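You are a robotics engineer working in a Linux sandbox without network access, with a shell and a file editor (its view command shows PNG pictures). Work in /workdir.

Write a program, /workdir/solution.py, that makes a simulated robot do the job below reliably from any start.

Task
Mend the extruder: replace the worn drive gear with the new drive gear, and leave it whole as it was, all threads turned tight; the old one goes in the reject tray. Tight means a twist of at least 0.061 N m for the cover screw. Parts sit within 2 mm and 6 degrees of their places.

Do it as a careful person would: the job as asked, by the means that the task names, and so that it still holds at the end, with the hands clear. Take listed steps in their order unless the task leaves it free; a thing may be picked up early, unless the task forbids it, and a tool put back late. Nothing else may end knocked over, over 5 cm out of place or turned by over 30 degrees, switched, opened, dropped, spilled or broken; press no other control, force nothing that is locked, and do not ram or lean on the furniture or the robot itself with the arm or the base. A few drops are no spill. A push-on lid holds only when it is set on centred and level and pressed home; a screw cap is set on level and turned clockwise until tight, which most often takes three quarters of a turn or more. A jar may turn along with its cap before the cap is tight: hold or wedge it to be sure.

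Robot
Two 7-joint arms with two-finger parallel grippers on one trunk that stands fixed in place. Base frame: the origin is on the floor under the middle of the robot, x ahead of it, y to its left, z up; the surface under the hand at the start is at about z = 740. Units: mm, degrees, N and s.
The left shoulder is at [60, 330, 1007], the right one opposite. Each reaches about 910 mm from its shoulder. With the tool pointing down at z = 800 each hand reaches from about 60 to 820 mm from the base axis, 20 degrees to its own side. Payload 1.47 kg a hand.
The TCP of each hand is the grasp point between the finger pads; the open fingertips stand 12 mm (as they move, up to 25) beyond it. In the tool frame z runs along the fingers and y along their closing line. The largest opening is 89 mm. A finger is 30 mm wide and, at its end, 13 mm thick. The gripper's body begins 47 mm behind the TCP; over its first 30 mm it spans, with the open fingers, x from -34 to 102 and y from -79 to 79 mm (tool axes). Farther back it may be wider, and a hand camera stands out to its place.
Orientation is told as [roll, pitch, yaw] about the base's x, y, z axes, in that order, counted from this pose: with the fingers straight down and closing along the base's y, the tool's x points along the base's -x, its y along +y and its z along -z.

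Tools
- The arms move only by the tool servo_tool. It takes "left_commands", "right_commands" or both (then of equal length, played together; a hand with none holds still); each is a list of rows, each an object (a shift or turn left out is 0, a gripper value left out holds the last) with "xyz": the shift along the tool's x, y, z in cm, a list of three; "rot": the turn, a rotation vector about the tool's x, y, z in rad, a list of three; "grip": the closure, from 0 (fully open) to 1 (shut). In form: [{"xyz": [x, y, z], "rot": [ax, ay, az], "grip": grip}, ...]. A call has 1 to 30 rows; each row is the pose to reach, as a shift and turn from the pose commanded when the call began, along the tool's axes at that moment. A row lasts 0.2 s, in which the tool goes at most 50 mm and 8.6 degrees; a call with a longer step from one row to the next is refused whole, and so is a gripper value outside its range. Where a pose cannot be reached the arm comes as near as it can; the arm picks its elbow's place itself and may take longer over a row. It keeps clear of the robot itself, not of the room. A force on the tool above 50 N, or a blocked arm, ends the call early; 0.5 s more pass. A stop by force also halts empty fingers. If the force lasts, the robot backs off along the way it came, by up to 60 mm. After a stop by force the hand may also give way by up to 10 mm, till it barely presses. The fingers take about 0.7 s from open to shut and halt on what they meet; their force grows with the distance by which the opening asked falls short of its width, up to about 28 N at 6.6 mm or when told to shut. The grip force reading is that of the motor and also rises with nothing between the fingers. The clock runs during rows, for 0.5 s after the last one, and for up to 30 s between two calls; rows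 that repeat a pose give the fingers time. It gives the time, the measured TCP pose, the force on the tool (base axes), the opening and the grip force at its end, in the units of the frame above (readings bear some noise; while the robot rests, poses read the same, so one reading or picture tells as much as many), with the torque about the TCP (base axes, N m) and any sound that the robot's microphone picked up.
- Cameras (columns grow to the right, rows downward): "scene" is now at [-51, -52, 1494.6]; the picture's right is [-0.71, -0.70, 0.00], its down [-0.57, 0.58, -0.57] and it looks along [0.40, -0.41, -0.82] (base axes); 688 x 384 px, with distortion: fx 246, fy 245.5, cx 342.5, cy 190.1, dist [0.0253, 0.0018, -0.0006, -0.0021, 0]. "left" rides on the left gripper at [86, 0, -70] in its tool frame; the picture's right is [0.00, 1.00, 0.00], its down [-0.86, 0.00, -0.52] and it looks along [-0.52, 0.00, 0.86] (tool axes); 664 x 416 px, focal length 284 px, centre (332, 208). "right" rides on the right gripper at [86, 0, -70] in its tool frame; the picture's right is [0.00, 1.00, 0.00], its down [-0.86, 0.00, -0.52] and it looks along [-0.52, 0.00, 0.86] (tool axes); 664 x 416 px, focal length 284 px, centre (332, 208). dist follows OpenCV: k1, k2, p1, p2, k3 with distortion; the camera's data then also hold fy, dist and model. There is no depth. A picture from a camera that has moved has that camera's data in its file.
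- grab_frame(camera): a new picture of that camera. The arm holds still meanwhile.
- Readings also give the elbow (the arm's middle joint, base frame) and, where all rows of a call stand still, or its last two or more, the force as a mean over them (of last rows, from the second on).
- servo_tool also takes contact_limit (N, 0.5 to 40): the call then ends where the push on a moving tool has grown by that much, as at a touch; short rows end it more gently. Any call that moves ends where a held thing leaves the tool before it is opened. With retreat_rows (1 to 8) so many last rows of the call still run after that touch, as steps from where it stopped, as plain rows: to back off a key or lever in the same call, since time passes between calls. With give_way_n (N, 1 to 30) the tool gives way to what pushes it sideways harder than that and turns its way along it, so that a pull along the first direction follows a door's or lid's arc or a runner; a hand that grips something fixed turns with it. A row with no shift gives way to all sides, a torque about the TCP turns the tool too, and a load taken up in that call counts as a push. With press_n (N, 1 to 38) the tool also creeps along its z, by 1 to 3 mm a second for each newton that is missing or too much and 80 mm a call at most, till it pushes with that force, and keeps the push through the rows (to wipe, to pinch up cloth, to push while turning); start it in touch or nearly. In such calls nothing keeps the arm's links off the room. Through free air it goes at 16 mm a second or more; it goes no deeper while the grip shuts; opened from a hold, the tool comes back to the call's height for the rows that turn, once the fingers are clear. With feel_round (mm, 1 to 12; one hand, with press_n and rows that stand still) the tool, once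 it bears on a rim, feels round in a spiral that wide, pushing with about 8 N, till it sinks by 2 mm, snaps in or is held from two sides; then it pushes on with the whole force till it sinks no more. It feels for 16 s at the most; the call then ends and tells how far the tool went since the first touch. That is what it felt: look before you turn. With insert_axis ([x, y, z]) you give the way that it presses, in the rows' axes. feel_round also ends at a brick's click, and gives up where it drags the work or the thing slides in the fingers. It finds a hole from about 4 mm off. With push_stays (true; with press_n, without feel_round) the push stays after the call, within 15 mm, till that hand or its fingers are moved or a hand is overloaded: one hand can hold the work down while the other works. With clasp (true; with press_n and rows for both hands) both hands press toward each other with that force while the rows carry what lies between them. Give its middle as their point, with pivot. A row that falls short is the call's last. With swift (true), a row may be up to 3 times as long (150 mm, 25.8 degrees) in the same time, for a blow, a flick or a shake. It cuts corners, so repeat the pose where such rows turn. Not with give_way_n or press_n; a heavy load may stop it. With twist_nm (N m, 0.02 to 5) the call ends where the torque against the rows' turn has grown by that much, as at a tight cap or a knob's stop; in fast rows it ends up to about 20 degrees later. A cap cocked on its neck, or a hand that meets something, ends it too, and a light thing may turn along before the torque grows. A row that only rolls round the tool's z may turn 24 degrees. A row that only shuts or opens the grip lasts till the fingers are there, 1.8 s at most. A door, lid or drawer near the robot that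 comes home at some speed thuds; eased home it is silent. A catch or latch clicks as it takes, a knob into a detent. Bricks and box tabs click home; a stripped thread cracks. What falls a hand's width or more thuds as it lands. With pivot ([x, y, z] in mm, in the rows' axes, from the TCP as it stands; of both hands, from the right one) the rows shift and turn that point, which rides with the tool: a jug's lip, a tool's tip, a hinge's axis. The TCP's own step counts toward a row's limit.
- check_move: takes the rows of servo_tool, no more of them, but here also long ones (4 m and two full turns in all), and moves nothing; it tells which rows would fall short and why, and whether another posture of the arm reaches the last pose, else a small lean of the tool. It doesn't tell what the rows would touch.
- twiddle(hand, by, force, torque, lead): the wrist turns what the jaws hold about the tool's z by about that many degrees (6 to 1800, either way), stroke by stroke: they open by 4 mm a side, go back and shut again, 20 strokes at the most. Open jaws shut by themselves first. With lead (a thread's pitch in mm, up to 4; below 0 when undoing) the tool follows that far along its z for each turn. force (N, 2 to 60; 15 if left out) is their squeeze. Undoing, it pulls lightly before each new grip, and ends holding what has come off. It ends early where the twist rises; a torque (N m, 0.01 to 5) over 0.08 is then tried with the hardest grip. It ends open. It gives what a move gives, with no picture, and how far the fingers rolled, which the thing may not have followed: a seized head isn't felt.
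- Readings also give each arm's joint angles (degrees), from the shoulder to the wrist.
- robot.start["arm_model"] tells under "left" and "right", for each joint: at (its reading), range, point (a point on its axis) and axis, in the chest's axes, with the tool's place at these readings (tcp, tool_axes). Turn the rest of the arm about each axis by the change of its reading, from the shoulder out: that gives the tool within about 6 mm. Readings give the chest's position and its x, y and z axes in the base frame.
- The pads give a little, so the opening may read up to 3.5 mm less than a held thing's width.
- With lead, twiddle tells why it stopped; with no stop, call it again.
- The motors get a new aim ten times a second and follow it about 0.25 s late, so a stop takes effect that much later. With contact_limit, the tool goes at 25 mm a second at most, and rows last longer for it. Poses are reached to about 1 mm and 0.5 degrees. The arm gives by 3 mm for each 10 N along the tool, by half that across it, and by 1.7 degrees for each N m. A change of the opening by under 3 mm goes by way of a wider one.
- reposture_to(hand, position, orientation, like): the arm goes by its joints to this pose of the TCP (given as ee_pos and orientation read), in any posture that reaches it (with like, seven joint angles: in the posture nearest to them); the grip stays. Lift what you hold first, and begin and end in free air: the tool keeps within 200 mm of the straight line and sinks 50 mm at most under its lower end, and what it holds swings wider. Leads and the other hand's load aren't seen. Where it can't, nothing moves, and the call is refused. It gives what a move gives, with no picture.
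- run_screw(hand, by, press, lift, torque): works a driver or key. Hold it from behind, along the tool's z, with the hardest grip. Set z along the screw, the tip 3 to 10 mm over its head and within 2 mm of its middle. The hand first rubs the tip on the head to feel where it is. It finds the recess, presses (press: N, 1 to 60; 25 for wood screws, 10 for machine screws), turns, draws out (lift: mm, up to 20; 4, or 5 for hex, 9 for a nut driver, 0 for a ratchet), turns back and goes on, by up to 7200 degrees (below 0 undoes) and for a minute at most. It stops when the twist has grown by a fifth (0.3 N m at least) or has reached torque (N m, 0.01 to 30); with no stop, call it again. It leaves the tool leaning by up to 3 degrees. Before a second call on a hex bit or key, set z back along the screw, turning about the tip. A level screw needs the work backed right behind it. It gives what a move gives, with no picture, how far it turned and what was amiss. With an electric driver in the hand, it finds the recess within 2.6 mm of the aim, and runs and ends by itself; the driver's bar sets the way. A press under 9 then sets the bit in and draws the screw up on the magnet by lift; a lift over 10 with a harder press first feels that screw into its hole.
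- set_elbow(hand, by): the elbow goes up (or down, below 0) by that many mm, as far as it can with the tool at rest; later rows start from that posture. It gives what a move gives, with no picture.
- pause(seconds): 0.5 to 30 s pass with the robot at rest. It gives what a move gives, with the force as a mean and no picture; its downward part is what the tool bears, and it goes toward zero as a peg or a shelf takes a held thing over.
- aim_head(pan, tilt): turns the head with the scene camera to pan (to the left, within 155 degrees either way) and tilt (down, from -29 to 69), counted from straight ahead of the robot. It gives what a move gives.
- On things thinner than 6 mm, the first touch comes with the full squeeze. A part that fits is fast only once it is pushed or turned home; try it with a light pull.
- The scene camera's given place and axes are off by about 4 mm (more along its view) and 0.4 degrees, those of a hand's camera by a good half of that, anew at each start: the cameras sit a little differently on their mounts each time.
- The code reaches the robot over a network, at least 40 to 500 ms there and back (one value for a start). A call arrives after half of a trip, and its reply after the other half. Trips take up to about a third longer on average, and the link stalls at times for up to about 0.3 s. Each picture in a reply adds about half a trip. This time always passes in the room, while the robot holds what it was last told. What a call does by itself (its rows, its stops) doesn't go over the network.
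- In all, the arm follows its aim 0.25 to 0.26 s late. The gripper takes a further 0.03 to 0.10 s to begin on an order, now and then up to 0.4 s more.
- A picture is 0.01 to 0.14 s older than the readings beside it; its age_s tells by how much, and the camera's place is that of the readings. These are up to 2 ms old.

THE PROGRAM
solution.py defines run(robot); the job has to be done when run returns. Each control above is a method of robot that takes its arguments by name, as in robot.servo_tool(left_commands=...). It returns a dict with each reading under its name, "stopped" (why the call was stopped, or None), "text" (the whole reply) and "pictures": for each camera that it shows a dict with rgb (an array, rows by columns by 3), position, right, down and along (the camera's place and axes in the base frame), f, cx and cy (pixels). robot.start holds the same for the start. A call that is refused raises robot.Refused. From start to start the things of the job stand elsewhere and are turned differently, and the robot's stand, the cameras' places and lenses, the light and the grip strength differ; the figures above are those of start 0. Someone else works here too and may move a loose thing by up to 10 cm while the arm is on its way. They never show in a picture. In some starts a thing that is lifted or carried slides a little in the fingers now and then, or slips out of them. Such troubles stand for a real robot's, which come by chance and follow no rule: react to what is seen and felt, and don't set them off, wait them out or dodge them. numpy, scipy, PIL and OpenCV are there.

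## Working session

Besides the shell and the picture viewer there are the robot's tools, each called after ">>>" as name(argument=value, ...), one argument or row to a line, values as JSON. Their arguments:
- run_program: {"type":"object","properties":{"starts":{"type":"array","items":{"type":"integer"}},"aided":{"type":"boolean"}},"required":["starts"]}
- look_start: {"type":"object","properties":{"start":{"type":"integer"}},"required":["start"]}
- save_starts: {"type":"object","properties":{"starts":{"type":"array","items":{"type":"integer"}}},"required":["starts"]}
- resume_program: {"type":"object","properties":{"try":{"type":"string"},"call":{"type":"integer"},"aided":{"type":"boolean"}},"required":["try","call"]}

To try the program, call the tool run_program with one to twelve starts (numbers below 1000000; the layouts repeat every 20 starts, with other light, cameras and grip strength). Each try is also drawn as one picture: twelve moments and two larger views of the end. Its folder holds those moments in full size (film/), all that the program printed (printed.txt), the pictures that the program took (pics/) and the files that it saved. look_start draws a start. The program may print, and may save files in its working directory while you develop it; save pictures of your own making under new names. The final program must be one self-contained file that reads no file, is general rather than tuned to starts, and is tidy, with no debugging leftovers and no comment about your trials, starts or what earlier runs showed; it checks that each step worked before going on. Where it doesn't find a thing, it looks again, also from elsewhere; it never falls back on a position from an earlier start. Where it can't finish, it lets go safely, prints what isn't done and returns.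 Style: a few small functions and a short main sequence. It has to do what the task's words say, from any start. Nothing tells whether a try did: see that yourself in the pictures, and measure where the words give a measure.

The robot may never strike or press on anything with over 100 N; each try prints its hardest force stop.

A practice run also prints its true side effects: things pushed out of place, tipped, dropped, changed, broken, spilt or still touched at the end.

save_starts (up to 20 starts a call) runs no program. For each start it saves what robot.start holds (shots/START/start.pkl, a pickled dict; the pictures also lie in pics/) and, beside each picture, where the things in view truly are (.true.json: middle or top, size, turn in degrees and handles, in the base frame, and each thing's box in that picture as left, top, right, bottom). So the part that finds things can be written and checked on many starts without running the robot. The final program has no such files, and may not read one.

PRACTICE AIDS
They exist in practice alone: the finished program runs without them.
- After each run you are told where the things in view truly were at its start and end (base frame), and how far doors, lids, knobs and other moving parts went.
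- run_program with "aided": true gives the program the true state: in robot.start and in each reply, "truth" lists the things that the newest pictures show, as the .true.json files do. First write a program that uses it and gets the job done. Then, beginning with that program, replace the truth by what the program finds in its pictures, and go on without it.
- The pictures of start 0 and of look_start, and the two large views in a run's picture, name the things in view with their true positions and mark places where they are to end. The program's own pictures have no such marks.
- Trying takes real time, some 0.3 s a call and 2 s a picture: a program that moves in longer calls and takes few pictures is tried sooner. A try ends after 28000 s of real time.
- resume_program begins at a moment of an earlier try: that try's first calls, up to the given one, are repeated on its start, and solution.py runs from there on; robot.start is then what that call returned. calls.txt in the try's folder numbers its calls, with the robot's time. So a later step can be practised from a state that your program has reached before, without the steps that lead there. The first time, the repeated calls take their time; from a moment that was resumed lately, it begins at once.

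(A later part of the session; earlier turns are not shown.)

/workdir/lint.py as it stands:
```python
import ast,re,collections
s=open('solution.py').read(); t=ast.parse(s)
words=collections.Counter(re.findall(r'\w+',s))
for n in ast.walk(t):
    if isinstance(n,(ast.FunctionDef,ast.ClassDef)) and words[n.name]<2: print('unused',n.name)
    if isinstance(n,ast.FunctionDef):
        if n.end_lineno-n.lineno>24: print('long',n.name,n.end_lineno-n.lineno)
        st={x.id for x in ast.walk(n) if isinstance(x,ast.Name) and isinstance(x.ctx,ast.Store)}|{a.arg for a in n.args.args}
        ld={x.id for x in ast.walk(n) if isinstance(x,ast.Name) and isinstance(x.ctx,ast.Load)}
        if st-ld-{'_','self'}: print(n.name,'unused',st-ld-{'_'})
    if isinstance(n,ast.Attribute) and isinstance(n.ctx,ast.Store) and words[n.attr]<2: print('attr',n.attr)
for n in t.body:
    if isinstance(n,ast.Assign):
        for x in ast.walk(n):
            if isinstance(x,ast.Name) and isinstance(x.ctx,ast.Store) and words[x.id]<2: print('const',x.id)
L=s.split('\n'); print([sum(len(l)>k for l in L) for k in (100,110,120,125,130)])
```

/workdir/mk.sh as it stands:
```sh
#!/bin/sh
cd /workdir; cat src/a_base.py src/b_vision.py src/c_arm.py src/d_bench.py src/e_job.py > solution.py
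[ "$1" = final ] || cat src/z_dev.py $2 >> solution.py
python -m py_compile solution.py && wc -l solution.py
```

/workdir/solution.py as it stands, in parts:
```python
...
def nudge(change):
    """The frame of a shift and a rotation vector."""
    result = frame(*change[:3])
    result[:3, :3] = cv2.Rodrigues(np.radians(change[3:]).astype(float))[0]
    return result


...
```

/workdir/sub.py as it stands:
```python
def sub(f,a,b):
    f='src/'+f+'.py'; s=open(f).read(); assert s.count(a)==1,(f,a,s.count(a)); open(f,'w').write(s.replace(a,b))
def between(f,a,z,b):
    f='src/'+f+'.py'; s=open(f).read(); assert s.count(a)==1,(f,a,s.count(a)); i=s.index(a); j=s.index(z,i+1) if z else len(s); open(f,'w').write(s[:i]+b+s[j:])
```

>>> run_program(
  starts=[92,93,94,95,96,97,98,99],
  aided=true,
)

```text
start 92: the program ran to its end; ended at 1032 s after 441 calls; force stops 0; side effects: none; picture: runs/041_start92/film.png
truly, at the start (base frame, mm): extruder middle [468.0, 54.0, 786.0], turned -97.0 degrees; extruder cover middle [469.0, 53.0, 824.0], turned -97.0 degrees; new drive gear middle [522.0, 368.0, 755.0], turned 154.0 degrees; cover screw middle [489.0, 51.0, 823.0], turned -97.0 degrees; reject top [586.0, -72.0, 752.0], turned -91.0 degrees; hex screwdriver middle [446.0, -59.0, 809.0], turned -91.0 degrees; reject tray middle [586.0, -72.0, 759.0], turned -91.0 degrees; extruder kit board middle [510.0, 130.0, 770.0], turned -91.0 degrees
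truly, at the end (base frame, mm): extruder middle [468.0, 54.0, 786.0], turned -96.0 degrees; extruder cover middle [470.0, 53.0, 824.0], turned -96.0 degrees; cover screw middle [542.0, 59.0, 751.0], turned -101.0 degrees; worn drive gear middle [587.0, -72.0, 759.0], turned -58.0 degrees; reject top [586.0, -72.0, 752.0], turned -91.0 degrees; hex screwdriver middle [446.0, -59.0, 809.0], turned -91.0 degrees; extruder kit board middle [510.0, 130.0, 770.0], turned -91.0 degrees; reject tray middle [586.0, -72.0, 759.0], turned -91.0 degrees; extruder leaflet middle [826.0, 109.0, 873.0], turned -82.0 degrees
Not done (the screw is not in the cover): t
snags 13

start 93: the program ran to its end; ended at 703 s after 246 calls; force stops 0; side effects: none; picture: runs/041_start93/film.png
truly, at the start (base frame, mm): extruder middle [519.0, 207.0, 786.0], turned -101.0 degrees; extruder cover middle [521.0, 207.0, 824.0], turned -101.0 degrees; new drive gear middle [382.0, 348.0, 755.0], turned -143.0 degrees; cover screw middle [540.0, 203.0, 823.0], turned -101.0 degrees; reject top [569.0, -67.0, 752.0], turned -92.0 degrees; hex screwdriver middle [429.0, -54.0, 809.0], turned -92.0 degrees; reject tray middle [569.0, -67.0, 759.0], turned -92.0 degrees; extruder kit board middle [494.0, 135.0, 770.0], turned -92.0 degrees
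truly, at the end (base frame, mm): extruder middle [520.0, 207.0, 786.0], turned -101.0 degrees; extruder cover middle [477.0, 120.0, 752.0], turned -101.0 degrees; new drive gear middle [520.0, 207.0, 812.0], turned 1.0 degrees; cover screw middle [496.0, 117.0, 758.0], turned 35.0 degrees; worn drive gear middle [573.0, -69.0, 759.0], turned -98.0 degrees; reject top [569.0, -67.0, 752.0], turned -92.0 degrees; extruder kit board middle [494.0, 135.0, 770.0], turned -92.0 degrees; hex screwdriver middle [429.0, -54.0, 809.0], turned -92.0 degrees; reject tray middle [569.0, -67.0, 759.0], turned -92.0 degrees; extruder leaflet middle [799.0, -23.0, 873.0], turned -93.0 degrees
Not done (no arm has a clear way there): putting the cover back; t
snags 11

start 94: the program ran to its end; ended at 803 s after 276 calls; force stops 0; side effects: none; picture: runs/041_start94/film.png
truly, at the start (base frame, mm): extruder middle [428.0, -61.0, 786.0], turned -78.0 degrees; extruder cover middle [430.0, -61.0, 824.0], turned -78.0 degrees; new drive gear middle [326.0, 115.0, 755.0], turned 67.0 degrees; cover screw middle [449.0, -57.0, 823.0], turned -78.0 degrees; reject top [269.0, -127.0, 752.0], turned 24.0 degrees; hex screwdriver middle [329.0, -299.0, 809.0], turned -89.0 degrees; extruder kit board middle [385.0, -108.0, 770.0], turned -89.0 degrees; reject tray middle [269.0, -127.0, 759.0], turned 24.0 degrees; extruder leaflet middle [733.0, -169.0, 873.0], turned -84.0 degrees
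truly, at the end (base frame, mm): extruder middle [428.0, -61.0, 786.0], turned -78.0 degrees; extruder cover middle [432.0, 24.0, 752.0], turned -77.0 degrees; new drive gear middle [428.0, -61.0, 812.0], turned -31.0 degrees; cover screw middle [451.0, 27.0, 758.0], turned 117.0 degrees; worn drive gear middle [267.0, -127.0, 759.0], turned -146.0 degrees; reject top [269.0, -127.0, 752.0], turned 24.0 degrees; extruder kit board middle [385.0, -108.0, 770.0], turned -89.0 degrees; reject tray middle [269.0, -127.0, 759.0], turned 24.0 degrees; hex screwdriver middle [329.0, -299.0, 809.0], turned -89.0 degrees; extruder leaflet middle [733.0, -169.0, 873.0], turned -84.0 degrees
Not done (no arm has a clear way there): putting the cover back; t
snags 11

start 95: the program ran to its end; ended at 751 s after 265 calls; force stops 0; side effects: none; picture: runs/041_start95/film.png
truly, at the start (base frame, mm): extruder middle [467.0, 70.0, 786.0], turned -65.0 degrees; extruder cover middle [468.0, 70.0, 824.0], turned -65.0 degrees; new drive gear middle [462.0, -67.0, 755.0], turned 133.0 degrees; cover screw middle [486.0, 79.0, 823.0], turned -65.0 degrees; reject top [380.0, -77.0, 752.0], turned -125.0 degrees; hex screwdriver middle [382.0, -212.0, 809.0], turned -89.0 degrees; reject tray middle [380.0, -77.0, 759.0], turned -125.0 degrees; extruder kit board middle [438.0, -21.0, 770.0], turned -89.0 degrees; extruder leaflet middle [777.0, -48.0, 873.0], turned -98.0 degrees
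truly, at the end (base frame, mm): extruder middle [467.0, 70.0, 786.0], turned -65.0 degrees; extruder cover middle [511.0, -207.0, 752.0], turned 115.0 degrees; new drive gear middle [467.0, 70.0, 812.0], turned 31.0 degrees; cover screw middle [494.0, -215.0, 758.0], turned 116.0 degrees; worn drive gear middle [378.0, -76.0, 759.0], turned -110.0 degrees; reject top [380.0, -77.0, 752.0], turned -125.0 degrees; extruder kit board middle [438.0, -21.0, 770.0], turned -89.0 degrees; reject tray middle [380.0, -77.0, 759.0], turned -125.0 degrees; hex screwdriver middle [382.0, -212.0, 809.0], turned -89.0 degrees; extruder leaflet middle [777.0, -48.0, 873.0], turned -98.0 degrees
Not done (no arm has a clear way there): putting the cover back; t
snags 13

start 96: the program ran to its end; ended at 700 s after 276 calls; force stops 0; side effects: none; picture: runs/041_start96/film.png
truly, at the start (base frame, mm): extruder middle [548.0, -15.0, 786.0], turned -139.0 degrees; extruder cover middle [549.0, -16.0, 824.0], turned -139.0 degrees; new drive gear middle [409.0, 66.0, 755.0], turned -66.0 degrees; cover screw middle [562.0, -31.0, 823.0], turned -139.0 degrees; reject top [442.0, -199.0, 752.0], turned -83.0 degrees; hex screwdriver middle [430.0, -291.0, 809.0], turned -92.0 degrees; reject tray middle [442.0, -199.0, 759.0], turned -83.0 degrees; extruder kit board middle [497.0, -103.0, 770.0], turned -92.0 degrees
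truly, at the end (base frame, mm): extruder middle [548.0, -16.0, 786.0], turned -139.0 degrees; extruder cover middle [549.0, -16.0, 824.0], turned -139.0 degrees; new drive gear middle [548.0, -16.0, 812.0], turned -99.0 degrees; cover screw middle [562.0, -31.0, 828.0], turned 5.0 degrees; worn drive gear middle [454.0, -181.0, 759.0], turned 103.0 degrees; reject top [442.0, -199.0, 752.0], turned -83.0 degrees; extruder kit board middle [497.0, -103.0, 770.0], turned -92.0 degrees; reject tray middle [442.0, -199.0, 759.0], turned -83.0 degrees; extruder leaflet middle [834.0, -144.0, 873.0], turned -85.0 degrees; hex screwdriver middle [430.0, -291.0, 809.0], turned -92.0 degrees
snags 6

start 97: the program ran to its end; ended at 1062 s after 371 calls; force stops 0; side effects: none; picture: runs/041_start97/film.png
truly, at the start (base frame, mm): extruder middle [466.0, 107.0, 786.0], turned -76.0 degrees; extruder cover middle [467.0, 107.0, 824.0], turned -76.0 degrees; new drive gear middle [446.0, 259.0, 755.0], turned -109.0 degrees; cover screw middle [486.0, 112.0, 823.0], turned -76.0 degrees; reject top [401.0, -42.0, 752.0], turned 78.0 degrees; hex screwdriver middle [372.0, -158.0, 809.0], turned -91.0 degrees; reject tray middle [401.0, -42.0, 759.0], turned 78.0 degrees; extruder kit board middle [434.0, 31.0, 770.0], turned -91.0 degrees
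truly, at the end (base frame, mm): extruder middle [467.0, 107.0, 786.0], turned -76.0 degrees; extruder cover middle [469.0, 107.0, 824.0], turned -76.0 degrees; cover screw middle [487.0, 112.0, 828.0], turned -57.0 degrees; worn drive gear middle [404.0, -42.0, 759.0], turned -27.0 degrees; reject top [404.0, -43.0, 752.0], turned 78.0 degrees; extruder kit board middle [434.0, 31.0, 770.0], turned -91.0 degrees; reject tray middle [404.0, -43.0, 759.0], turned 78.0 degrees; hex screwdriver middle [372.0, -158.0, 809.0], turned -91.0 degrees; extruder leaflet middle [757.0, -165.0, 873.0], turned -84.0 degrees
snags 5

start 98: the program ran to its end; ended at 830 s after 310 calls; force stops 0; side effects: none; picture: runs/041_start98/film.png
truly, at the start (base frame, mm): extruder middle [435.0, 62.0, 786.0], turned -84.0 degrees; extruder cover middle [437.0, 62.0, 824.0], turned -84.0 degrees; new drive gear middle [414.0, 166.0, 755.0], turned -91.0 degrees; cover screw middle [456.0, 64.0, 823.0], turned -84.0 degrees; reject top [539.0, -144.0, 752.0], turned -87.0 degrees; hex screwdriver middle [398.0, -141.0, 809.0], turned -87.0 degrees; extruder kit board middle [448.0, 52.0, 770.0], turned -87.0 degrees; reject tray middle [539.0, -144.0, 759.0], turned -87.0 degrees; extruder leaflet middle [758.0, 138.0, 873.0], turned -94.0 degrees
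truly, at the end (base frame, mm): extruder middle [436.0, 62.0, 786.0], turned -84.0 degrees; extruder cover middle [438.0, 62.0, 824.0], turned -84.0 degrees; cover screw middle [457.0, 64.0, 828.0], turned -30.0 degrees; worn drive gear middle [539.0, -143.0, 759.0], turned 50.0 degrees; reject top [539.0, -144.0, 752.0], turned -87.0 degrees; extruder kit board middle [448.0, 52.0, 770.0], turned -87.0 degrees; hex screwdriver middle [398.0, -141.0, 809.0], turned -87.0 degrees; reject tray middle [539.0, -144.0, 759.0], turned -87.0 degrees; extruder leaflet middle [758.0, 138.0, 873.0], turned -94.0 degrees
wrong cover
snags 4

start 99: the program ran to its end; ended at 414 s after 137 calls; force stops 0; side effects: none; picture: runs/041_start99/film.png
truly, at the start (base frame, mm): extruder middle [508.0, 144.0, 786.0], turned -129.0 degrees; extruder cover middle [509.0, 143.0, 824.0], turned -129.0 degrees; new drive gear middle [344.0, 225.0, 755.0], turned -176.0 degrees; cover screw middle [524.0, 131.0, 823.0], turned -129.0 degrees; reject top [346.0, 93.0, 752.0], turned 141.0 degrees; hex screwdriver middle [378.0, -123.0, 809.0], turned -92.0 degrees; extruder kit board middle [446.0, 64.0, 770.0], turned -92.0 degrees; reject tray middle [346.0, 93.0, 759.0], turned 141.0 degrees; extruder leaflet middle [769.0, 126.0, 873.0], turned -101.0 degrees
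truly, at the end (base frame, mm): extruder middle [508.0, 139.0, 786.0], turned -133.0 degrees; extruder cover middle [452.0, 277.0, 752.0], turned -132.0 degrees; new drive gear middle [344.0, 225.0, 755.0], turned -176.0 degrees; cover screw middle [466.0, 265.0, 759.0], turned 13.0 degrees; worn drive gear middle [508.0, 139.0, 812.0], turned -133.0 degrees; reject top [346.0, 93.0, 752.0], turned 141.0 degrees; reject tray middle [346.0, 93.0, 759.0], turned 141.0 degrees; extruder kit board middle [446.0, 64.0, 770.0], turned -92.0 degrees; extruder leaflet middle [769.0, 126.0, 873.0], turned -101.0 degrees; hex screwdriver middle [379.0, -124.0, 809.0], turned -92.0 degrees
Not done (the right arm was stopped: it fell short): taking off the cover; putting the worn gear in the tray; fitting the new gear; putting the cover back; t
snags 11
```

```bash
cd /workdir; for s in 92 93 94 95 98; do echo "--- $s"; grep -E "=====|FAULT|SNAG|SEEK|ORACLE" runs/041_start$s/log.txt | grep -E "cover|SNAG" | grep -v "left the tool\|not between" | sed 's/   */ /g; s/\.0,/,/g; s/\.0\]/]/g; s/ ([0-9.]*)$//; s/^[0-9]*s //' | uniq -f1 | head -12 | cut -c1-120; done; echo --- 99;  W=150 ./L 041_start99 "== lift_cover" 42
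```

```text
--- 92
#42 ===== lift_cover
#60 FAULT cover [465.7 107.5 855.6 -96.6 0.1]
#85 SNAG the left arm has refused: row 1 steps farther than a row can; nothing moved
#213 ===== refit_cover
#238 FAULT cover [421.7 160.4 787.9 167.8 0.4]
#297 SNAG the screw is not in the cover
--- 93
#42 ===== lift_cover
#61 FAULT cover [ 475.4 120.4 842.9 -101.4 0.2]
#182 ===== refit_cover
#190 SNAG no arm has a clear way there
--- 94
#43 ===== lift_cover
#59 FAULT cover [430. 22.8 853.4 -78. 0.1]
#204 ===== refit_cover
#212 SNAG no arm has a clear way there
--- 95
#39 SNAG the screw has not come loose: it turns too hard, or the strokes slip, at about 0.05 N m
#64 ===== lift_cover
#78 FAULT cover [467.5 70.8 842. -64.9 0.2]
#131 SNAG the worn gear does not come off
#265 ===== refit_cover
#265 SNAG no arm has a clear way there
--- 98
#43 ===== lift_cover
#77 FAULT cover [426.6 151.5 840.1 -83.8 0.2]
#234 ===== refit_cover
#250 FAULT cover [405.2 316.1 788.6 -82.5 0.5]
--- 99
246s #43 ===== lift_cover
259s #46 swing -> None right [512.4 139.3 907. -38.5 0. ] [46. 4. 0. 92. 0. 83. 85.] [46. 41. 0. 69. 0. 71. 85.]
259s #47 track extruder -> 2.10 [ 507.9 141.5 747. -129. 0. ] T[508, 143, 786]-129.0/0
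264s #51 track extruder -> 0.58 [ 508.2 141.9 747. -128.9 0. ] T[508, 143, 786]-129.0/0
270s #55 feel -> 0.00 [512.6 137.7 844.5 -39. 0. ] [512.7 136.8 845. -38.7 0.2]
276s #58 pick_up cover -> None [ 0. 6.8 26.5 90. 0. ] 0.60
280s #61 FAULT cover [ 509.3 51.8 843.7 -128.7 0.2]
283s #63 SNAG the right arm was stopped: the held thing left the tool
285s #65 let_go -> None
291s #68 swing -> None right [514.5 47.6 907. -23.3 30. ] [ 46. 4. 4. 99. -31. 70. 82.] [ 46. 21. 2. 105. -39. 51. 96.]
299s #72 swing -> None right [476. 15.7 907. 129.7 30. ] [ 32. 4. -5. 96. 30. 87. -106.] [ 30. 21. -1. 102. 33. 67. -117.]
299s #73 examine cover -> ([ 514.2 47.6 757. -132. 3.2] 0.73) T[514, 48, 760]-132.0/16
299s #73 SEEK ok [ 514.2 47.6 757. -132. 3.2] T[514, 48, 760]-132.0/16
313s #76 swing -> None right [518.1 42.1 907. 138. 1.1] [ 39. 4. -0. 93. 2. 80. -100.] [ 37. 24. 2. 95. 1. 58. -100.]
325s #82 feel -> 0.00 [518.1 42.1 785.3 138. 1.1] [518.2 41.5 784.4 138.5 0.9]
331s #85 pick_up cover -> None [ -0. 6.1 27.9 -90. 0. ] -0.40
342s #93 > {'cl': 3} right [518.5, -129.8, 785.5] F [0.7, 0, -0.1] w 42.20 el -268 6 (right hand): touch
342s #93 feel -> 16.27 [ 517. -131.3 768.9 138.1 0. ] [ 518.4 -130.5 785.2 138. -0.2]
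342s #93 lower -> 10.27
342s #93 SNAG the cover has met something on the board
353s #100 > {'cl': 3} right [465.2, -153.4, 785.5] F [-0.4, -0.4, 1] w 42.20 el -286 6 (right hand): touch
353s #100 feel -> 16.27 [ 466. -154. 768.9 138. 0. ] [ 465.1 -154.1 785.2 138. -0.1]
353s #100 lower -> 10.27
353s #100 SNAG the cover has met something on the board
361s #105 > {'cl': 3} right [441.2, -201.1, 798.8] F [-0.8, -0.2, 2.1] w 42.20 el -305 3 (right hand): touch
361s #105 feel -> 29.57 [ 438.8 -202.9 768.9 138. 0. ] [ 441.1 -201.8 798.5 138.6 2.1]
361s #105 lower -> 23.57
361s #105 SNAG the cover has met something on the board
372s #112 > {'cl': 3} right [514.4, -205.9, 785.6] F [-1, -0.3, -0.3] w 42.20 el -291 6 (right hand): touch
372s #112 feel -> 16.37 [ 513.7 -206.1 768.9 138.6 0. ] [ 514.3 -206.6 785.3 138.4 0.1]
372s #112 lower -> 10.37
372s #112 SNAG the cover has met something on the board
390s #121 > {'cl': 3} right [410.6, 299, 785.5] F [0.2, -0.5, 0.3] w 42.20 el -83 6 (right hand): touch
390s #121 feel -> 16.27 [411.1 298.9 768.9 138.4 0. ] [410.5 298.3 785.2 138.4 -0.3]
390s #121 lower -> 10.27
390s #121 SNAG the cover has met something on the board
399s #126 > {'cl': 3} right [458.9, 273.6, 785.4] F [-1.1, 0, 0.3] w 42.20 el -83 6 (right hand): touch
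399s #126 feel -> 16.17 [460. 271.7 768.9 138.4 0. ] [458.8 272.9 785.1 138.3 0.1]
399s #126 lower -> 10.17
399s #126 SNAG the cover has met something on the board
403s #129 SNAG the right arm was stopped: it fell short
403s #129 ===== let_go
```

```bash
cd /workdir && grep -B4 -A3 "row 1 steps" runs/041_start92/log.txt | sed 's/   */ /g' | cut -c1-170; grep -E "examine cover|SEEK|ORACLE" runs/041_start98/log.txt | grep -v gear | sed 's/   */ /g' | cut -c1-130 | head -12; grep -E "examine cover" runs/041_start9[234567]/log.txt | sed 's/   */ /g; s/.*->//' | cut -c1-90 | head -20
```

```text
326s #72 SEEK ok [465.8 107.9 758.3 -99.7 1.9] T[467.0, 108.0, 764.0]-100.0/0
342s #75 swing -> None left [465.4 98.1 907.5 260.3 -1.8] [ 30. -2. 0. 100. -2. 82. -69.] [ 32. 4. -2. 123. -2. 53. -68.] (13.4)
354s #80 feel -> 0.00 [465.4 98.1 782.1 260.3 -1.8] [465.1 98.6 784. 260.3 -1.8] (2.7)
360s #83 pick_up cover -> None [ 8.4 1.5 25.1 0. 0. ] 0.20 (15.8)
368s #85 SNAG the left arm has refused: row 1 steps farther than a row can; nothing moved
374s #87 feel -> 24.90 [420.2 215.9 747.5 113. -0.1] [421.8 217.5 772.4 114.1 -0.3] (8.9)
381s #91 let_go -> None (21.3)
389s #94 swing -> None left [374. 232.4 907.5 -80.3 15. ] [ 15. -34. -5. 130. 11. 79. -72.] [ 16. -28. -7. 155. 15. 48. -80.] (10.9)
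356s #89 examine cover -> ([428.1 147.3 749.1 -83. 11.2] 0.61) T[430.0, 148.0, 762.0]-84.0/28 (30.3)
356s #89 SEEK WRONG [428.1 147.3 749.1 -83. 11.2] T[430.0, 148.0, 762.0]-84.0/28
382s #97 ORACLE [427.8 148.7 756.5 -83. 26.9] 0.88 T[430.0, 148.0, 762.0]-84.0/28
484s #148 SEEK ok [435.9 61.1 805.3 -0. 0.9] T[436.0, 62.0, 813.0]-84.0/0
611s #204 SEEK ok [412.4 163.7 747.5 -0. 1.8] T[413.0, 165.0, 755.0]-100.0/0
730s #262 examine cover -> ([405.9 315.8 747.7 -84. 0.7] 0.89) T[407.0, 317.0, 752.0]-84.0/0 (22.1)
730s #262 SEEK ok [405.9 315.8 747.7 -84. 0.7] T[407.0, 317.0, 752.0]-84.0/0
 ([465.8 107.9 758.3 -99.7 1.9] 0.83) T[467.0, 108.0, 764.0]-100.0/0 (28.9)
 ([426.7 210.1 746.5 114.3 1. ] 0.82) T[425.0, 210.0, 752.0]114.0/0 (28.2)
 ([426.5 210.3 747.4 114.2 0.8] 0.88) T[425.0, 210.0, 752.0]114.0/0 (25.2)
 ([422. 160.3 747.4 167.3 0.8] 0.91) T[421.0, 159.0, 752.0]167.0/0 (21.5)
 ([ 475. 119.6 748.3 -101.2 1.9] 0.80) T[477.0, 120.0, 752.0]-101.0/0 (28.9)
 ([ 475.2 119.7 747.6 -101.3 0.9] 0.92) T[477.0, 120.0, 752.0]-101.0/0 (26.6)
 ([ 475.5 119.4 748.1 -101.5 2.1] 0.92) T[477.0, 120.0, 752.0]-101.0/0 (31.2)
 ([ 474.9 119.7 748.7 -101.4 1.9] 0.96) T[477.0, 120.0, 752.0]-101.0/0 (31.2)
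 ([ 475. 119.5 747.7 -101.5 2.3] 0.85) T[477.0, 120.0, 752.0]-101.0/0 (30.0)
 ([ 475.1 119.7 748.5 -101.4 1.1] 0.94) T[477.0, 120.0, 752.0]-101.0/0 (23.2)
 ([ 475.1 119.6 748.5 -101.2 2.3] 0.83) T[477.0, 120.0, 752.0]-101.0/0 (31.6)
 ([ 475. 119.5 748.2 -101.3 1.3] 0.94) T[477.0, 120.0, 752.0]-101.0/0 (28.1)
 ([ 475.3 119.9 747.7 -101.2 0.8] 0.89) T[477.0, 120.0, 752.0]-101.0/0 (30.0)
 ([430.8 22.2 748.2 -77.2 0.8] 0.85) T[432.0, 24.0, 752.0]-77.0/0 (32.4)
 ([430.2 21.8 747.3 -77. 0.8] 0.80) T[432.0, 24.0, 752.0]-77.0/0 (28.7)
 ([429.9 22.5 748.6 -77. 2.9] 0.94) T[432.0, 24.0, 752.0]-77.0/0 (51.7)
 ([430.5 21.8 748. -76.6 0.4] 0.78) T[432.0, 24.0, 752.0]-77.0/0 (26.4)
 ([430.1 22. 749. -77. 3.7] 0.79) T[432.0, 24.0, 752.0]-77.0/0 (35.1)
 ([430.2 22.1 748.3 -76.7 1. ] 0.91) T[432.0, 24.0, 752.0]-77.0/0 (30.6)
 ([430.6 22. 748.3 -76.4 0.7] 0.76) T[432.0, 24.0, 752.0]-77.0/0 (30.0)
```

```bash
cd /workdir && sed -i "s/glob.glob('runs\/03\[01\]\*')/glob.glob('runs\/031*')/" w4.py && timeout 560 python w4.py 2>&1 | tail -22
```

```text
031_start26 110 0.82 [-0.1 -0.3 -1.4] yaw 0 tilt 13/13 12s
031_start29 86 0.91 [ 0.1 -0.3 -0.2] yaw -0 tilt 6/6 11s
031_start34 68 0.87 [ 0.6 0.3 -1.8] yaw -0 tilt 16/18 12s
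031_start34 91 0.92 [ 0.4 0.3 -1.6] yaw -0 tilt 17/19 12s
031_start39 71 0.86 [-1. -0.8 1.1] yaw -0 tilt 19/17 10s
031_start42 88 0.85 [-0.1 0.2 -0.1] yaw -0 tilt 6/6 11s
031_start43 70 0.84 [ 0. 0.7 -0.1] yaw 0 tilt 7/6 11s
041_start92 72 0.82 [ 0.2 -0.5 -1.1] yaw 0 tilt 2/0 12s
041_start93 73 0.84 [-0.2 -0.8 1.5] yaw -0 tilt 3/0 11s
041_start94 71 0.87 [ 0.2 -1.2 0.5] yaw -0 tilt 3/0 13s
041_start95 90 0.85 [-0.1 -0.7 1. ] yaw -0 tilt 0/0 11s
041_start96 71 0.90 [ 0.5 0.6 -0.9] yaw -0 tilt 14/16 11s
041_start97 70 0.88 [ 0.4 0.1 -1.2] yaw -0 tilt 16/16 11s
041_start98 89 0.81 [-0.1 -1.3 -0. ] yaw 1 tilt 27/28 12s
041_start99 73 0.76 [ 1.3 -1.9 2.9] yaw 0 tilt 4/16 10s
```

>>> run_program(
  starts=[93,94,95,99,75,76,77,78],
  aided=true,
)

```text
start 93: the program ran to its end; ended at 2796 s after 732 calls; force stops 0; side effects: none; picture: runs/042_start93/film.png
truly, at the start (base frame, mm): extruder middle [519.0, 207.0, 786.0], turned -101.0 degrees; extruder cover middle [521.0, 207.0, 824.0], turned -101.0 degrees; new drive gear middle [382.0, 348.0, 755.0], turned -143.0 degrees; cover screw middle [540.0, 203.0, 823.0], turned -101.0 degrees; reject top [569.0, -67.0, 752.0], turned -92.0 degrees; hex screwdriver middle [429.0, -54.0, 809.0], turned -92.0 degrees; reject tray middle [569.0, -67.0, 759.0], turned -92.0 degrees; extruder kit board middle [494.0, 135.0, 770.0], turned -92.0 degrees
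truly, at the end (base frame, mm): extruder middle [520.0, 207.0, 786.0], turned -101.0 degrees; extruder cover middle [502.0, 142.0, 763.0], turned 146.0 degrees; new drive gear middle [382.0, 348.0, 755.0], turned -143.0 degrees; cover screw middle [514.0, 156.0, 771.0], turned -43.0 degrees; worn drive gear middle [520.0, 207.0, 812.0], turned -101.0 degrees; reject top [569.0, -67.0, 752.0], turned -92.0 degrees; extruder kit board middle [494.0, 135.0, 770.0], turned -92.0 degrees; hex screwdriver middle [429.0, -54.0, 809.0], turned -92.0 degrees; reject tray middle [569.0, -67.0, 759.0], turned -92.0 degrees; extruder leaflet middle [799.0, -23.0, 873.0], turned -93.0 degrees
wrong cover
wrong cover
wrong cover
wrong cover
wrong cover
wrong cover
wrong cover
Not done (no arm has a clear way there): taking off the cover; putting the worn gear in the tray; fitting the new gear; putting the cover back; t
snags 8

start 94: the program ran to its end; ended at 941 s after 326 calls; force stops 0; side effects: none; picture: runs/042_start94/film.png
truly, at the start (base frame, mm): extruder middle [428.0, -61.0, 786.0], turned -78.0 degrees; extruder cover middle [430.0, -61.0, 824.0], turned -78.0 degrees; new drive gear middle [326.0, 115.0, 755.0], turned 67.0 degrees; cover screw middle [449.0, -57.0, 823.0], turned -78.0 degrees; reject top [269.0, -127.0, 752.0], turned 24.0 degrees; hex screwdriver middle [329.0, -299.0, 809.0], turned -89.0 degrees; extruder kit board middle [385.0, -108.0, 770.0], turned -89.0 degrees; reject tray middle [269.0, -127.0, 759.0], turned 24.0 degrees; extruder leaflet middle [733.0, -169.0, 873.0], turned -84.0 degrees
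truly, at the end (base frame, mm): extruder middle [429.0, -61.0, 786.0], turned -77.0 degrees; extruder cover middle [430.0, -61.0, 824.0], turned -77.0 degrees; new drive gear middle [429.0, -61.0, 812.0], turned 56.0 degrees; cover screw middle [449.0, -56.0, 828.0], turned -42.0 degrees; worn drive gear middle [266.0, -124.0, 760.0], turned 148.0 degrees; reject top [267.0, -124.0, 752.0], turned 26.0 degrees; extruder kit board middle [385.0, -108.0, 770.0], turned -89.0 degrees; reject tray middle [267.0, -124.0, 759.0], turned 26.0 degrees; hex screwdriver middle [329.0, -299.0, 809.0], turned -89.0 degrees; extruder leaflet middle [733.0, -169.0, 873.0], turned -84.0 degrees
snags 6

start 95: the program ran to its end; ended at 910 s after 313 calls; force stops 0; side effects: none; picture: runs/042_start95/film.png
truly, at the start (base frame, mm): extruder middle [467.0, 70.0, 786.0], turned -65.0 degrees; extruder cover middle [468.0, 70.0, 824.0], turned -65.0 degrees; new drive gear middle [462.0, -67.0, 755.0], turned 133.0 degrees; cover screw middle [486.0, 79.0, 823.0], turned -65.0 degrees; reject top [380.0, -77.0, 752.0], turned -125.0 degrees; hex screwdriver middle [382.0, -212.0, 809.0], turned -89.0 degrees; reject tray middle [380.0, -77.0, 759.0], turned -125.0 degrees; extruder kit board middle [438.0, -21.0, 770.0], turned -89.0 degrees; extruder leaflet middle [777.0, -48.0, 873.0], turned -98.0 degrees
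truly, at the end (base frame, mm): extruder middle [467.0, 70.0, 786.0], turned -65.0 degrees; extruder cover middle [469.0, 70.0, 824.0], turned -65.0 degrees; new drive gear middle [467.0, 70.0, 812.0], turned -152.0 degrees; cover screw middle [486.0, 79.0, 828.0], turned -47.0 degrees; worn drive gear middle [377.0, -79.0, 760.0], turned -65.0 degrees; reject top [377.0, -76.0, 752.0], turned -125.0 degrees; extruder kit board middle [438.0, -21.0, 770.0], turned -89.0 degrees; reject tray middle [377.0, -76.0, 759.0], turned -125.0 degrees; hex screwdriver middle [382.0, -212.0, 809.0], turned -89.0 degrees; extruder leaflet middle [777.0, -48.0, 873.0], turned -98.0 degrees
wrong worn gear
snags 4

start 99: the program ran to its end; ended at 2999 s after 792 calls; force stops 0; side effects: none; picture: runs/042_start99/film.png
truly, at the start (base frame, mm): extruder middle [508.0, 144.0, 786.0], turned -129.0 degrees; extruder cover middle [509.0, 143.0, 824.0], turned -129.0 degrees; new drive gear middle [344.0, 225.0, 755.0], turned -176.0 degrees; cover screw middle [524.0, 131.0, 823.0], turned -129.0 degrees; reject top [346.0, 93.0, 752.0], turned 141.0 degrees; hex screwdriver middle [378.0, -123.0, 809.0], turned -92.0 degrees; extruder kit board middle [446.0, 64.0, 770.0], turned -92.0 degrees; reject tray middle [346.0, 93.0, 759.0], turned 141.0 degrees; extruder leaflet middle [769.0, 126.0, 873.0], turned -101.0 degrees
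truly, at the end (base frame, mm): extruder middle [508.0, 144.0, 786.0], turned -129.0 degrees; extruder cover middle [506.0, 56.0, 761.0], turned 51.0 degrees; new drive gear middle [344.0, 225.0, 755.0], turned -176.0 degrees; cover screw middle [526.0, 64.0, 751.0], turned 151.0 degrees; worn drive gear middle [508.0, 144.0, 812.0], turned -129.0 degrees; reject top [346.0, 93.0, 752.0], turned 141.0 degrees; extruder kit board middle [446.0, 64.0, 770.0], turned -92.0 degrees; reject tray middle [346.0, 93.0, 759.0], turned 141.0 degrees; hex screwdriver middle [378.0, -123.0, 809.0], turned -92.0 degrees; extruder leaflet middle [769.0, 126.0, 873.0], turned -101.0 degrees
wrong cover
wrong cover
wrong cover
wrong cover
wrong cover
wrong cover
wrong cover
Not done (no arm has a clear way there): taking off the cover; putting the worn gear in the tray; fitting the new gear; putting the cover back; t
snags 8

start 75: the program ran to its end; ended at 3209 s after 792 calls; force stops 0; side effects: none; picture: runs/042_start75/film.png
truly, at the start (base frame, mm): extruder middle [467.0, 70.0, 786.0], turned -65.0 degrees; extruder cover middle [468.0, 70.0, 824.0], turned -65.0 degrees; new drive gear middle [462.0, -67.0, 755.0], turned 133.0 degrees; cover screw middle [486.0, 79.0, 823.0], turned -65.0 degrees; reject top [380.0, -77.0, 752.0], turned -125.0 degrees; hex screwdriver middle [382.0, -212.0, 809.0], turned -89.0 degrees; reject tray middle [380.0, -77.0, 759.0], turned -125.0 degrees; extruder kit board middle [438.0, -21.0, 770.0], turned -89.0 degrees; extruder leaflet middle [777.0, -48.0, 873.0], turned -98.0 degrees
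truly, at the end (base frame, mm): extruder middle [467.0, 70.0, 786.0], turned -65.0 degrees; extruder cover middle [483.0, -14.0, 760.0], turned 162.0 degrees; new drive gear middle [462.0, -67.0, 755.0], turned 133.0 degrees; worn drive gear middle [467.0, 70.0, 812.0], turned -65.0 degrees; reject top [380.0, -77.0, 752.0], turned -125.0 degrees; extruder kit board middle [438.0, -21.0, 770.0], turned -89.0 degrees; reject tray middle [380.0, -77.0, 759.0], turned -125.0 degrees; hex screwdriver middle [382.0, -212.0, 809.0], turned -89.0 degrees; extruder leaflet middle [777.0, -48.0, 873.0], turned -98.0 degrees
wrong cover
wrong cover
wrong cover
wrong cover
wrong cover
wrong cover
wrong cover
Not done (no arm has a clear way there): taking off the cover; putting the worn gear in the tray; fitting the new gear; putting the cover back; t
snags 8

start 76: the program ran to its end; ended at 1267 s after 506 calls; force stops 0; side effects: none; picture: runs/042_start76/film.png
truly, at the start (base frame, mm): extruder middle [548.0, -15.0, 786.0], turned -139.0 degrees; extruder cover middle [549.0, -16.0, 824.0], turned -139.0 degrees; new drive gear middle [409.0, 66.0, 755.0], turned -66.0 degrees; cover screw middle [562.0, -31.0, 823.0], turned -139.0 degrees; reject top [442.0, -199.0, 752.0], turned -83.0 degrees; hex screwdriver middle [430.0, -291.0, 809.0], turned -92.0 degrees; reject tray middle [442.0, -199.0, 759.0], turned -83.0 degrees; extruder kit board middle [497.0, -103.0, 770.0], turned -92.0 degrees
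truly, at the end (base frame, mm): extruder middle [548.0, -16.0, 786.0], turned -140.0 degrees; extruder cover middle [549.0, -17.0, 824.0], turned -140.0 degrees; new drive gear middle [548.0, -16.0, 812.0], turned -11.0 degrees; cover screw middle [497.0, 79.0, 758.0], turned 33.0 degrees; worn drive gear middle [443.0, -202.0, 760.0], turned -114.0 degrees; reject top [442.0, -199.0, 752.0], turned -83.0 degrees; extruder kit board middle [497.0, -103.0, 770.0], turned -92.0 degrees; reject tray middle [442.0, -199.0, 759.0], turned -83.0 degrees; extruder leaflet middle [834.0, -144.0, 873.0], turned -85.0 degrees; hex screwdriver middle [430.0, -291.0, 809.0], turned -92.0 degrees
wrong cover
Not done (the screw is not in the cover): t
snags 13

start 77: the program ran to its end; ended at 3213 s after 809 calls; force stops 0; side effects: none; picture: runs/042_start77/film.png
truly, at the start (base frame, mm): extruder middle [466.0, 106.0, 786.0], turned -76.0 degrees; extruder cover middle [467.0, 107.0, 824.0], turned -76.0 degrees; new drive gear middle [446.0, 259.0, 755.0], turned -109.0 degrees; cover screw middle [486.0, 112.0, 823.0], turned -76.0 degrees; reject top [401.0, -42.0, 752.0], turned 78.0 degrees; hex screwdriver middle [372.0, -158.0, 809.0], turned -91.0 degrees; reject tray middle [401.0, -42.0, 759.0], turned 78.0 degrees; extruder kit board middle [434.0, 31.0, 770.0], turned -91.0 degrees
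truly, at the end (base frame, mm): extruder middle [466.0, 106.0, 786.0], turned -76.0 degrees; extruder cover middle [468.0, 107.0, 824.0], turned -76.0 degrees; cover screw middle [541.0, 18.0, 751.0], turned -146.0 degrees; worn drive gear middle [403.0, -38.0, 760.0], turned 40.0 degrees; reject top [401.0, -42.0, 752.0], turned 78.0 degrees; extruder kit board middle [434.0, 31.0, 770.0], turned -91.0 degrees; reject tray middle [401.0, -42.0, 759.0], turned 78.0 degrees; hex screwdriver middle [372.0, -158.0, 809.0], turned -91.0 degrees; extruder leaflet middle [757.0, -165.0, 873.0], turned -85.0 degrees
Not done (the screw is not in the cover): t
snags 19

start 78: the program ran to its end; ended at 938 s after 346 calls; force stops 0; side effects: none; picture: runs/042_start78/film.png
truly, at the start (base frame, mm): extruder middle [435.0, 62.0, 786.0], turned -84.0 degrees; extruder cover middle [437.0, 62.0, 824.0], turned -84.0 degrees; new drive gear middle [414.0, 166.0, 755.0], turned -91.0 degrees; cover screw middle [456.0, 64.0, 823.0], turned -84.0 degrees; reject top [539.0, -144.0, 752.0], turned -87.0 degrees; hex screwdriver middle [398.0, -141.0, 809.0], turned -87.0 degrees; reject tray middle [539.0, -144.0, 759.0], turned -87.0 degrees; extruder kit board middle [448.0, 52.0, 770.0], turned -87.0 degrees
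truly, at the end (base frame, mm): extruder middle [436.0, 62.0, 786.0], turned -85.0 degrees; extruder cover middle [438.0, 62.0, 824.0], turned -85.0 degrees; cover screw middle [457.0, 64.0, 828.0], turned 27.0 degrees; worn drive gear middle [537.0, -144.0, 760.0], turned -131.0 degrees; reject top [535.0, -143.0, 752.0], turned -88.0 degrees; extruder kit board middle [448.0, 52.0, 770.0], turned -87.0 degrees; hex screwdriver middle [398.0, -141.0, 809.0], turned -87.0 degrees; reject tray middle [535.0, -143.0, 759.0], turned -88.0 degrees; extruder leaflet middle [758.0, 138.0, 873.0], turned -94.0 degrees
snags 4
```

```bash
cd /workdir && mkdir -p old/v6 && cp src/* old/v6/ && ./mk.sh final && python lint.py && awk 'length>120' solution.py; grep -n -i "truth\|open(\"\|pickle\|print(" solution.py; md5sum solution.py
```

```text
1539 solution.py
long fit 28
long fetch 27
unused run
route_of unused {'arm'}
[127, 57, 1, 1, 0]
    tilts = [middle @ nudge(np.r_[0, 0, 0, x, y, 0]) @ inv(middle) for x, y in ((0, 0), (20, 0), (-20, 0), (0, 20), (0, -20))]
1537:            print(f"Not done ({trouble}):", "; ".join(words for _, words in STEPS[number:]))
f4d01b404344eab466f8cea478ac9845  solution.py
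```

```bash
cd /workdir && cat > ed.py <<'E'
from sub import *
sub('b_vision',"""    tilts = [middle @ nudge(np.r_[0, 0, 0, x, y, 0]) @ inv(middle) for x, y in ((0, 0), (20, 0), (-20, 0), (0, 20), (0, -20))]
""","""    slopes = (0, 0), (20, 0), (-20, 0), (0, 20), (0, -20)
    tilts = [middle @ nudge(np.r_[0, 0, 0, x, y, 0]) @ inv(middle) for x, y in slopes]
""")
E
python ed.py && ./mk.sh final && cp solution.py old/final_a.py && md5sum solution.py && tail -45 solution.py
```

```text
1540 solution.py
adc4eecd96d39129fa5d0233ed41efe3  solution.py
    release(bench, mounted=True)


def tighten_screw(bench):
    on_cover, arm = straddle_screw(bench), bench.arm
    standing = screw_standing(arm, on_cover)
    arm.move(raised(on_cover, 0.4 + max(0, standing)), step=5)
    stopped = turn_screw(arm, by=1800, lead=0.8, torque=0.1)
    if "rose to the torque" not in stopped:
        raise Snag(f"the screw has not come tight: {stopped}")
    if screw_standing(arm, on_cover) > 1:
        raise Snag("the screw has come tight before it is down")
    withdraw(bench)


STEPS = [(Bench.survey, "finding the parts"), (undo_screw, "undoing the screw"), (lift_cover, "taking off the cover"),
         (scrap_worn_gear, "putting the worn gear in the tray"), (mount_new_gear, "fitting the new gear"),
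         (refit_cover, "putting the cover back"), (tighten_screw, "tightening the screw")]


def attempt(bench, step, tries=8):
    """Try a step until it has worked, letting go and looking again after each snag. Returns the last snag, or None."""
    trouble = None
    for _ in range(tries):
        bench.retrying = trouble is not None
        try:
            if trouble:
                let_go(bench)
                if step is not Bench.survey and bench.lost & {"extruder", "tray"}:
                    bench.survey()
            step(bench)
            return None
        except Snag as snag:
            trouble = snag
    return trouble


def run(robot):
    bench = Bench(robot)
    for number, (step, _) in enumerate(STEPS):
        trouble = attempt(bench, step)
        if trouble:
            print(f"Not done ({trouble}):", "; ".join(words for _, words in STEPS[number:]))
            break
    attempt(bench, let_go, tries=3)
```

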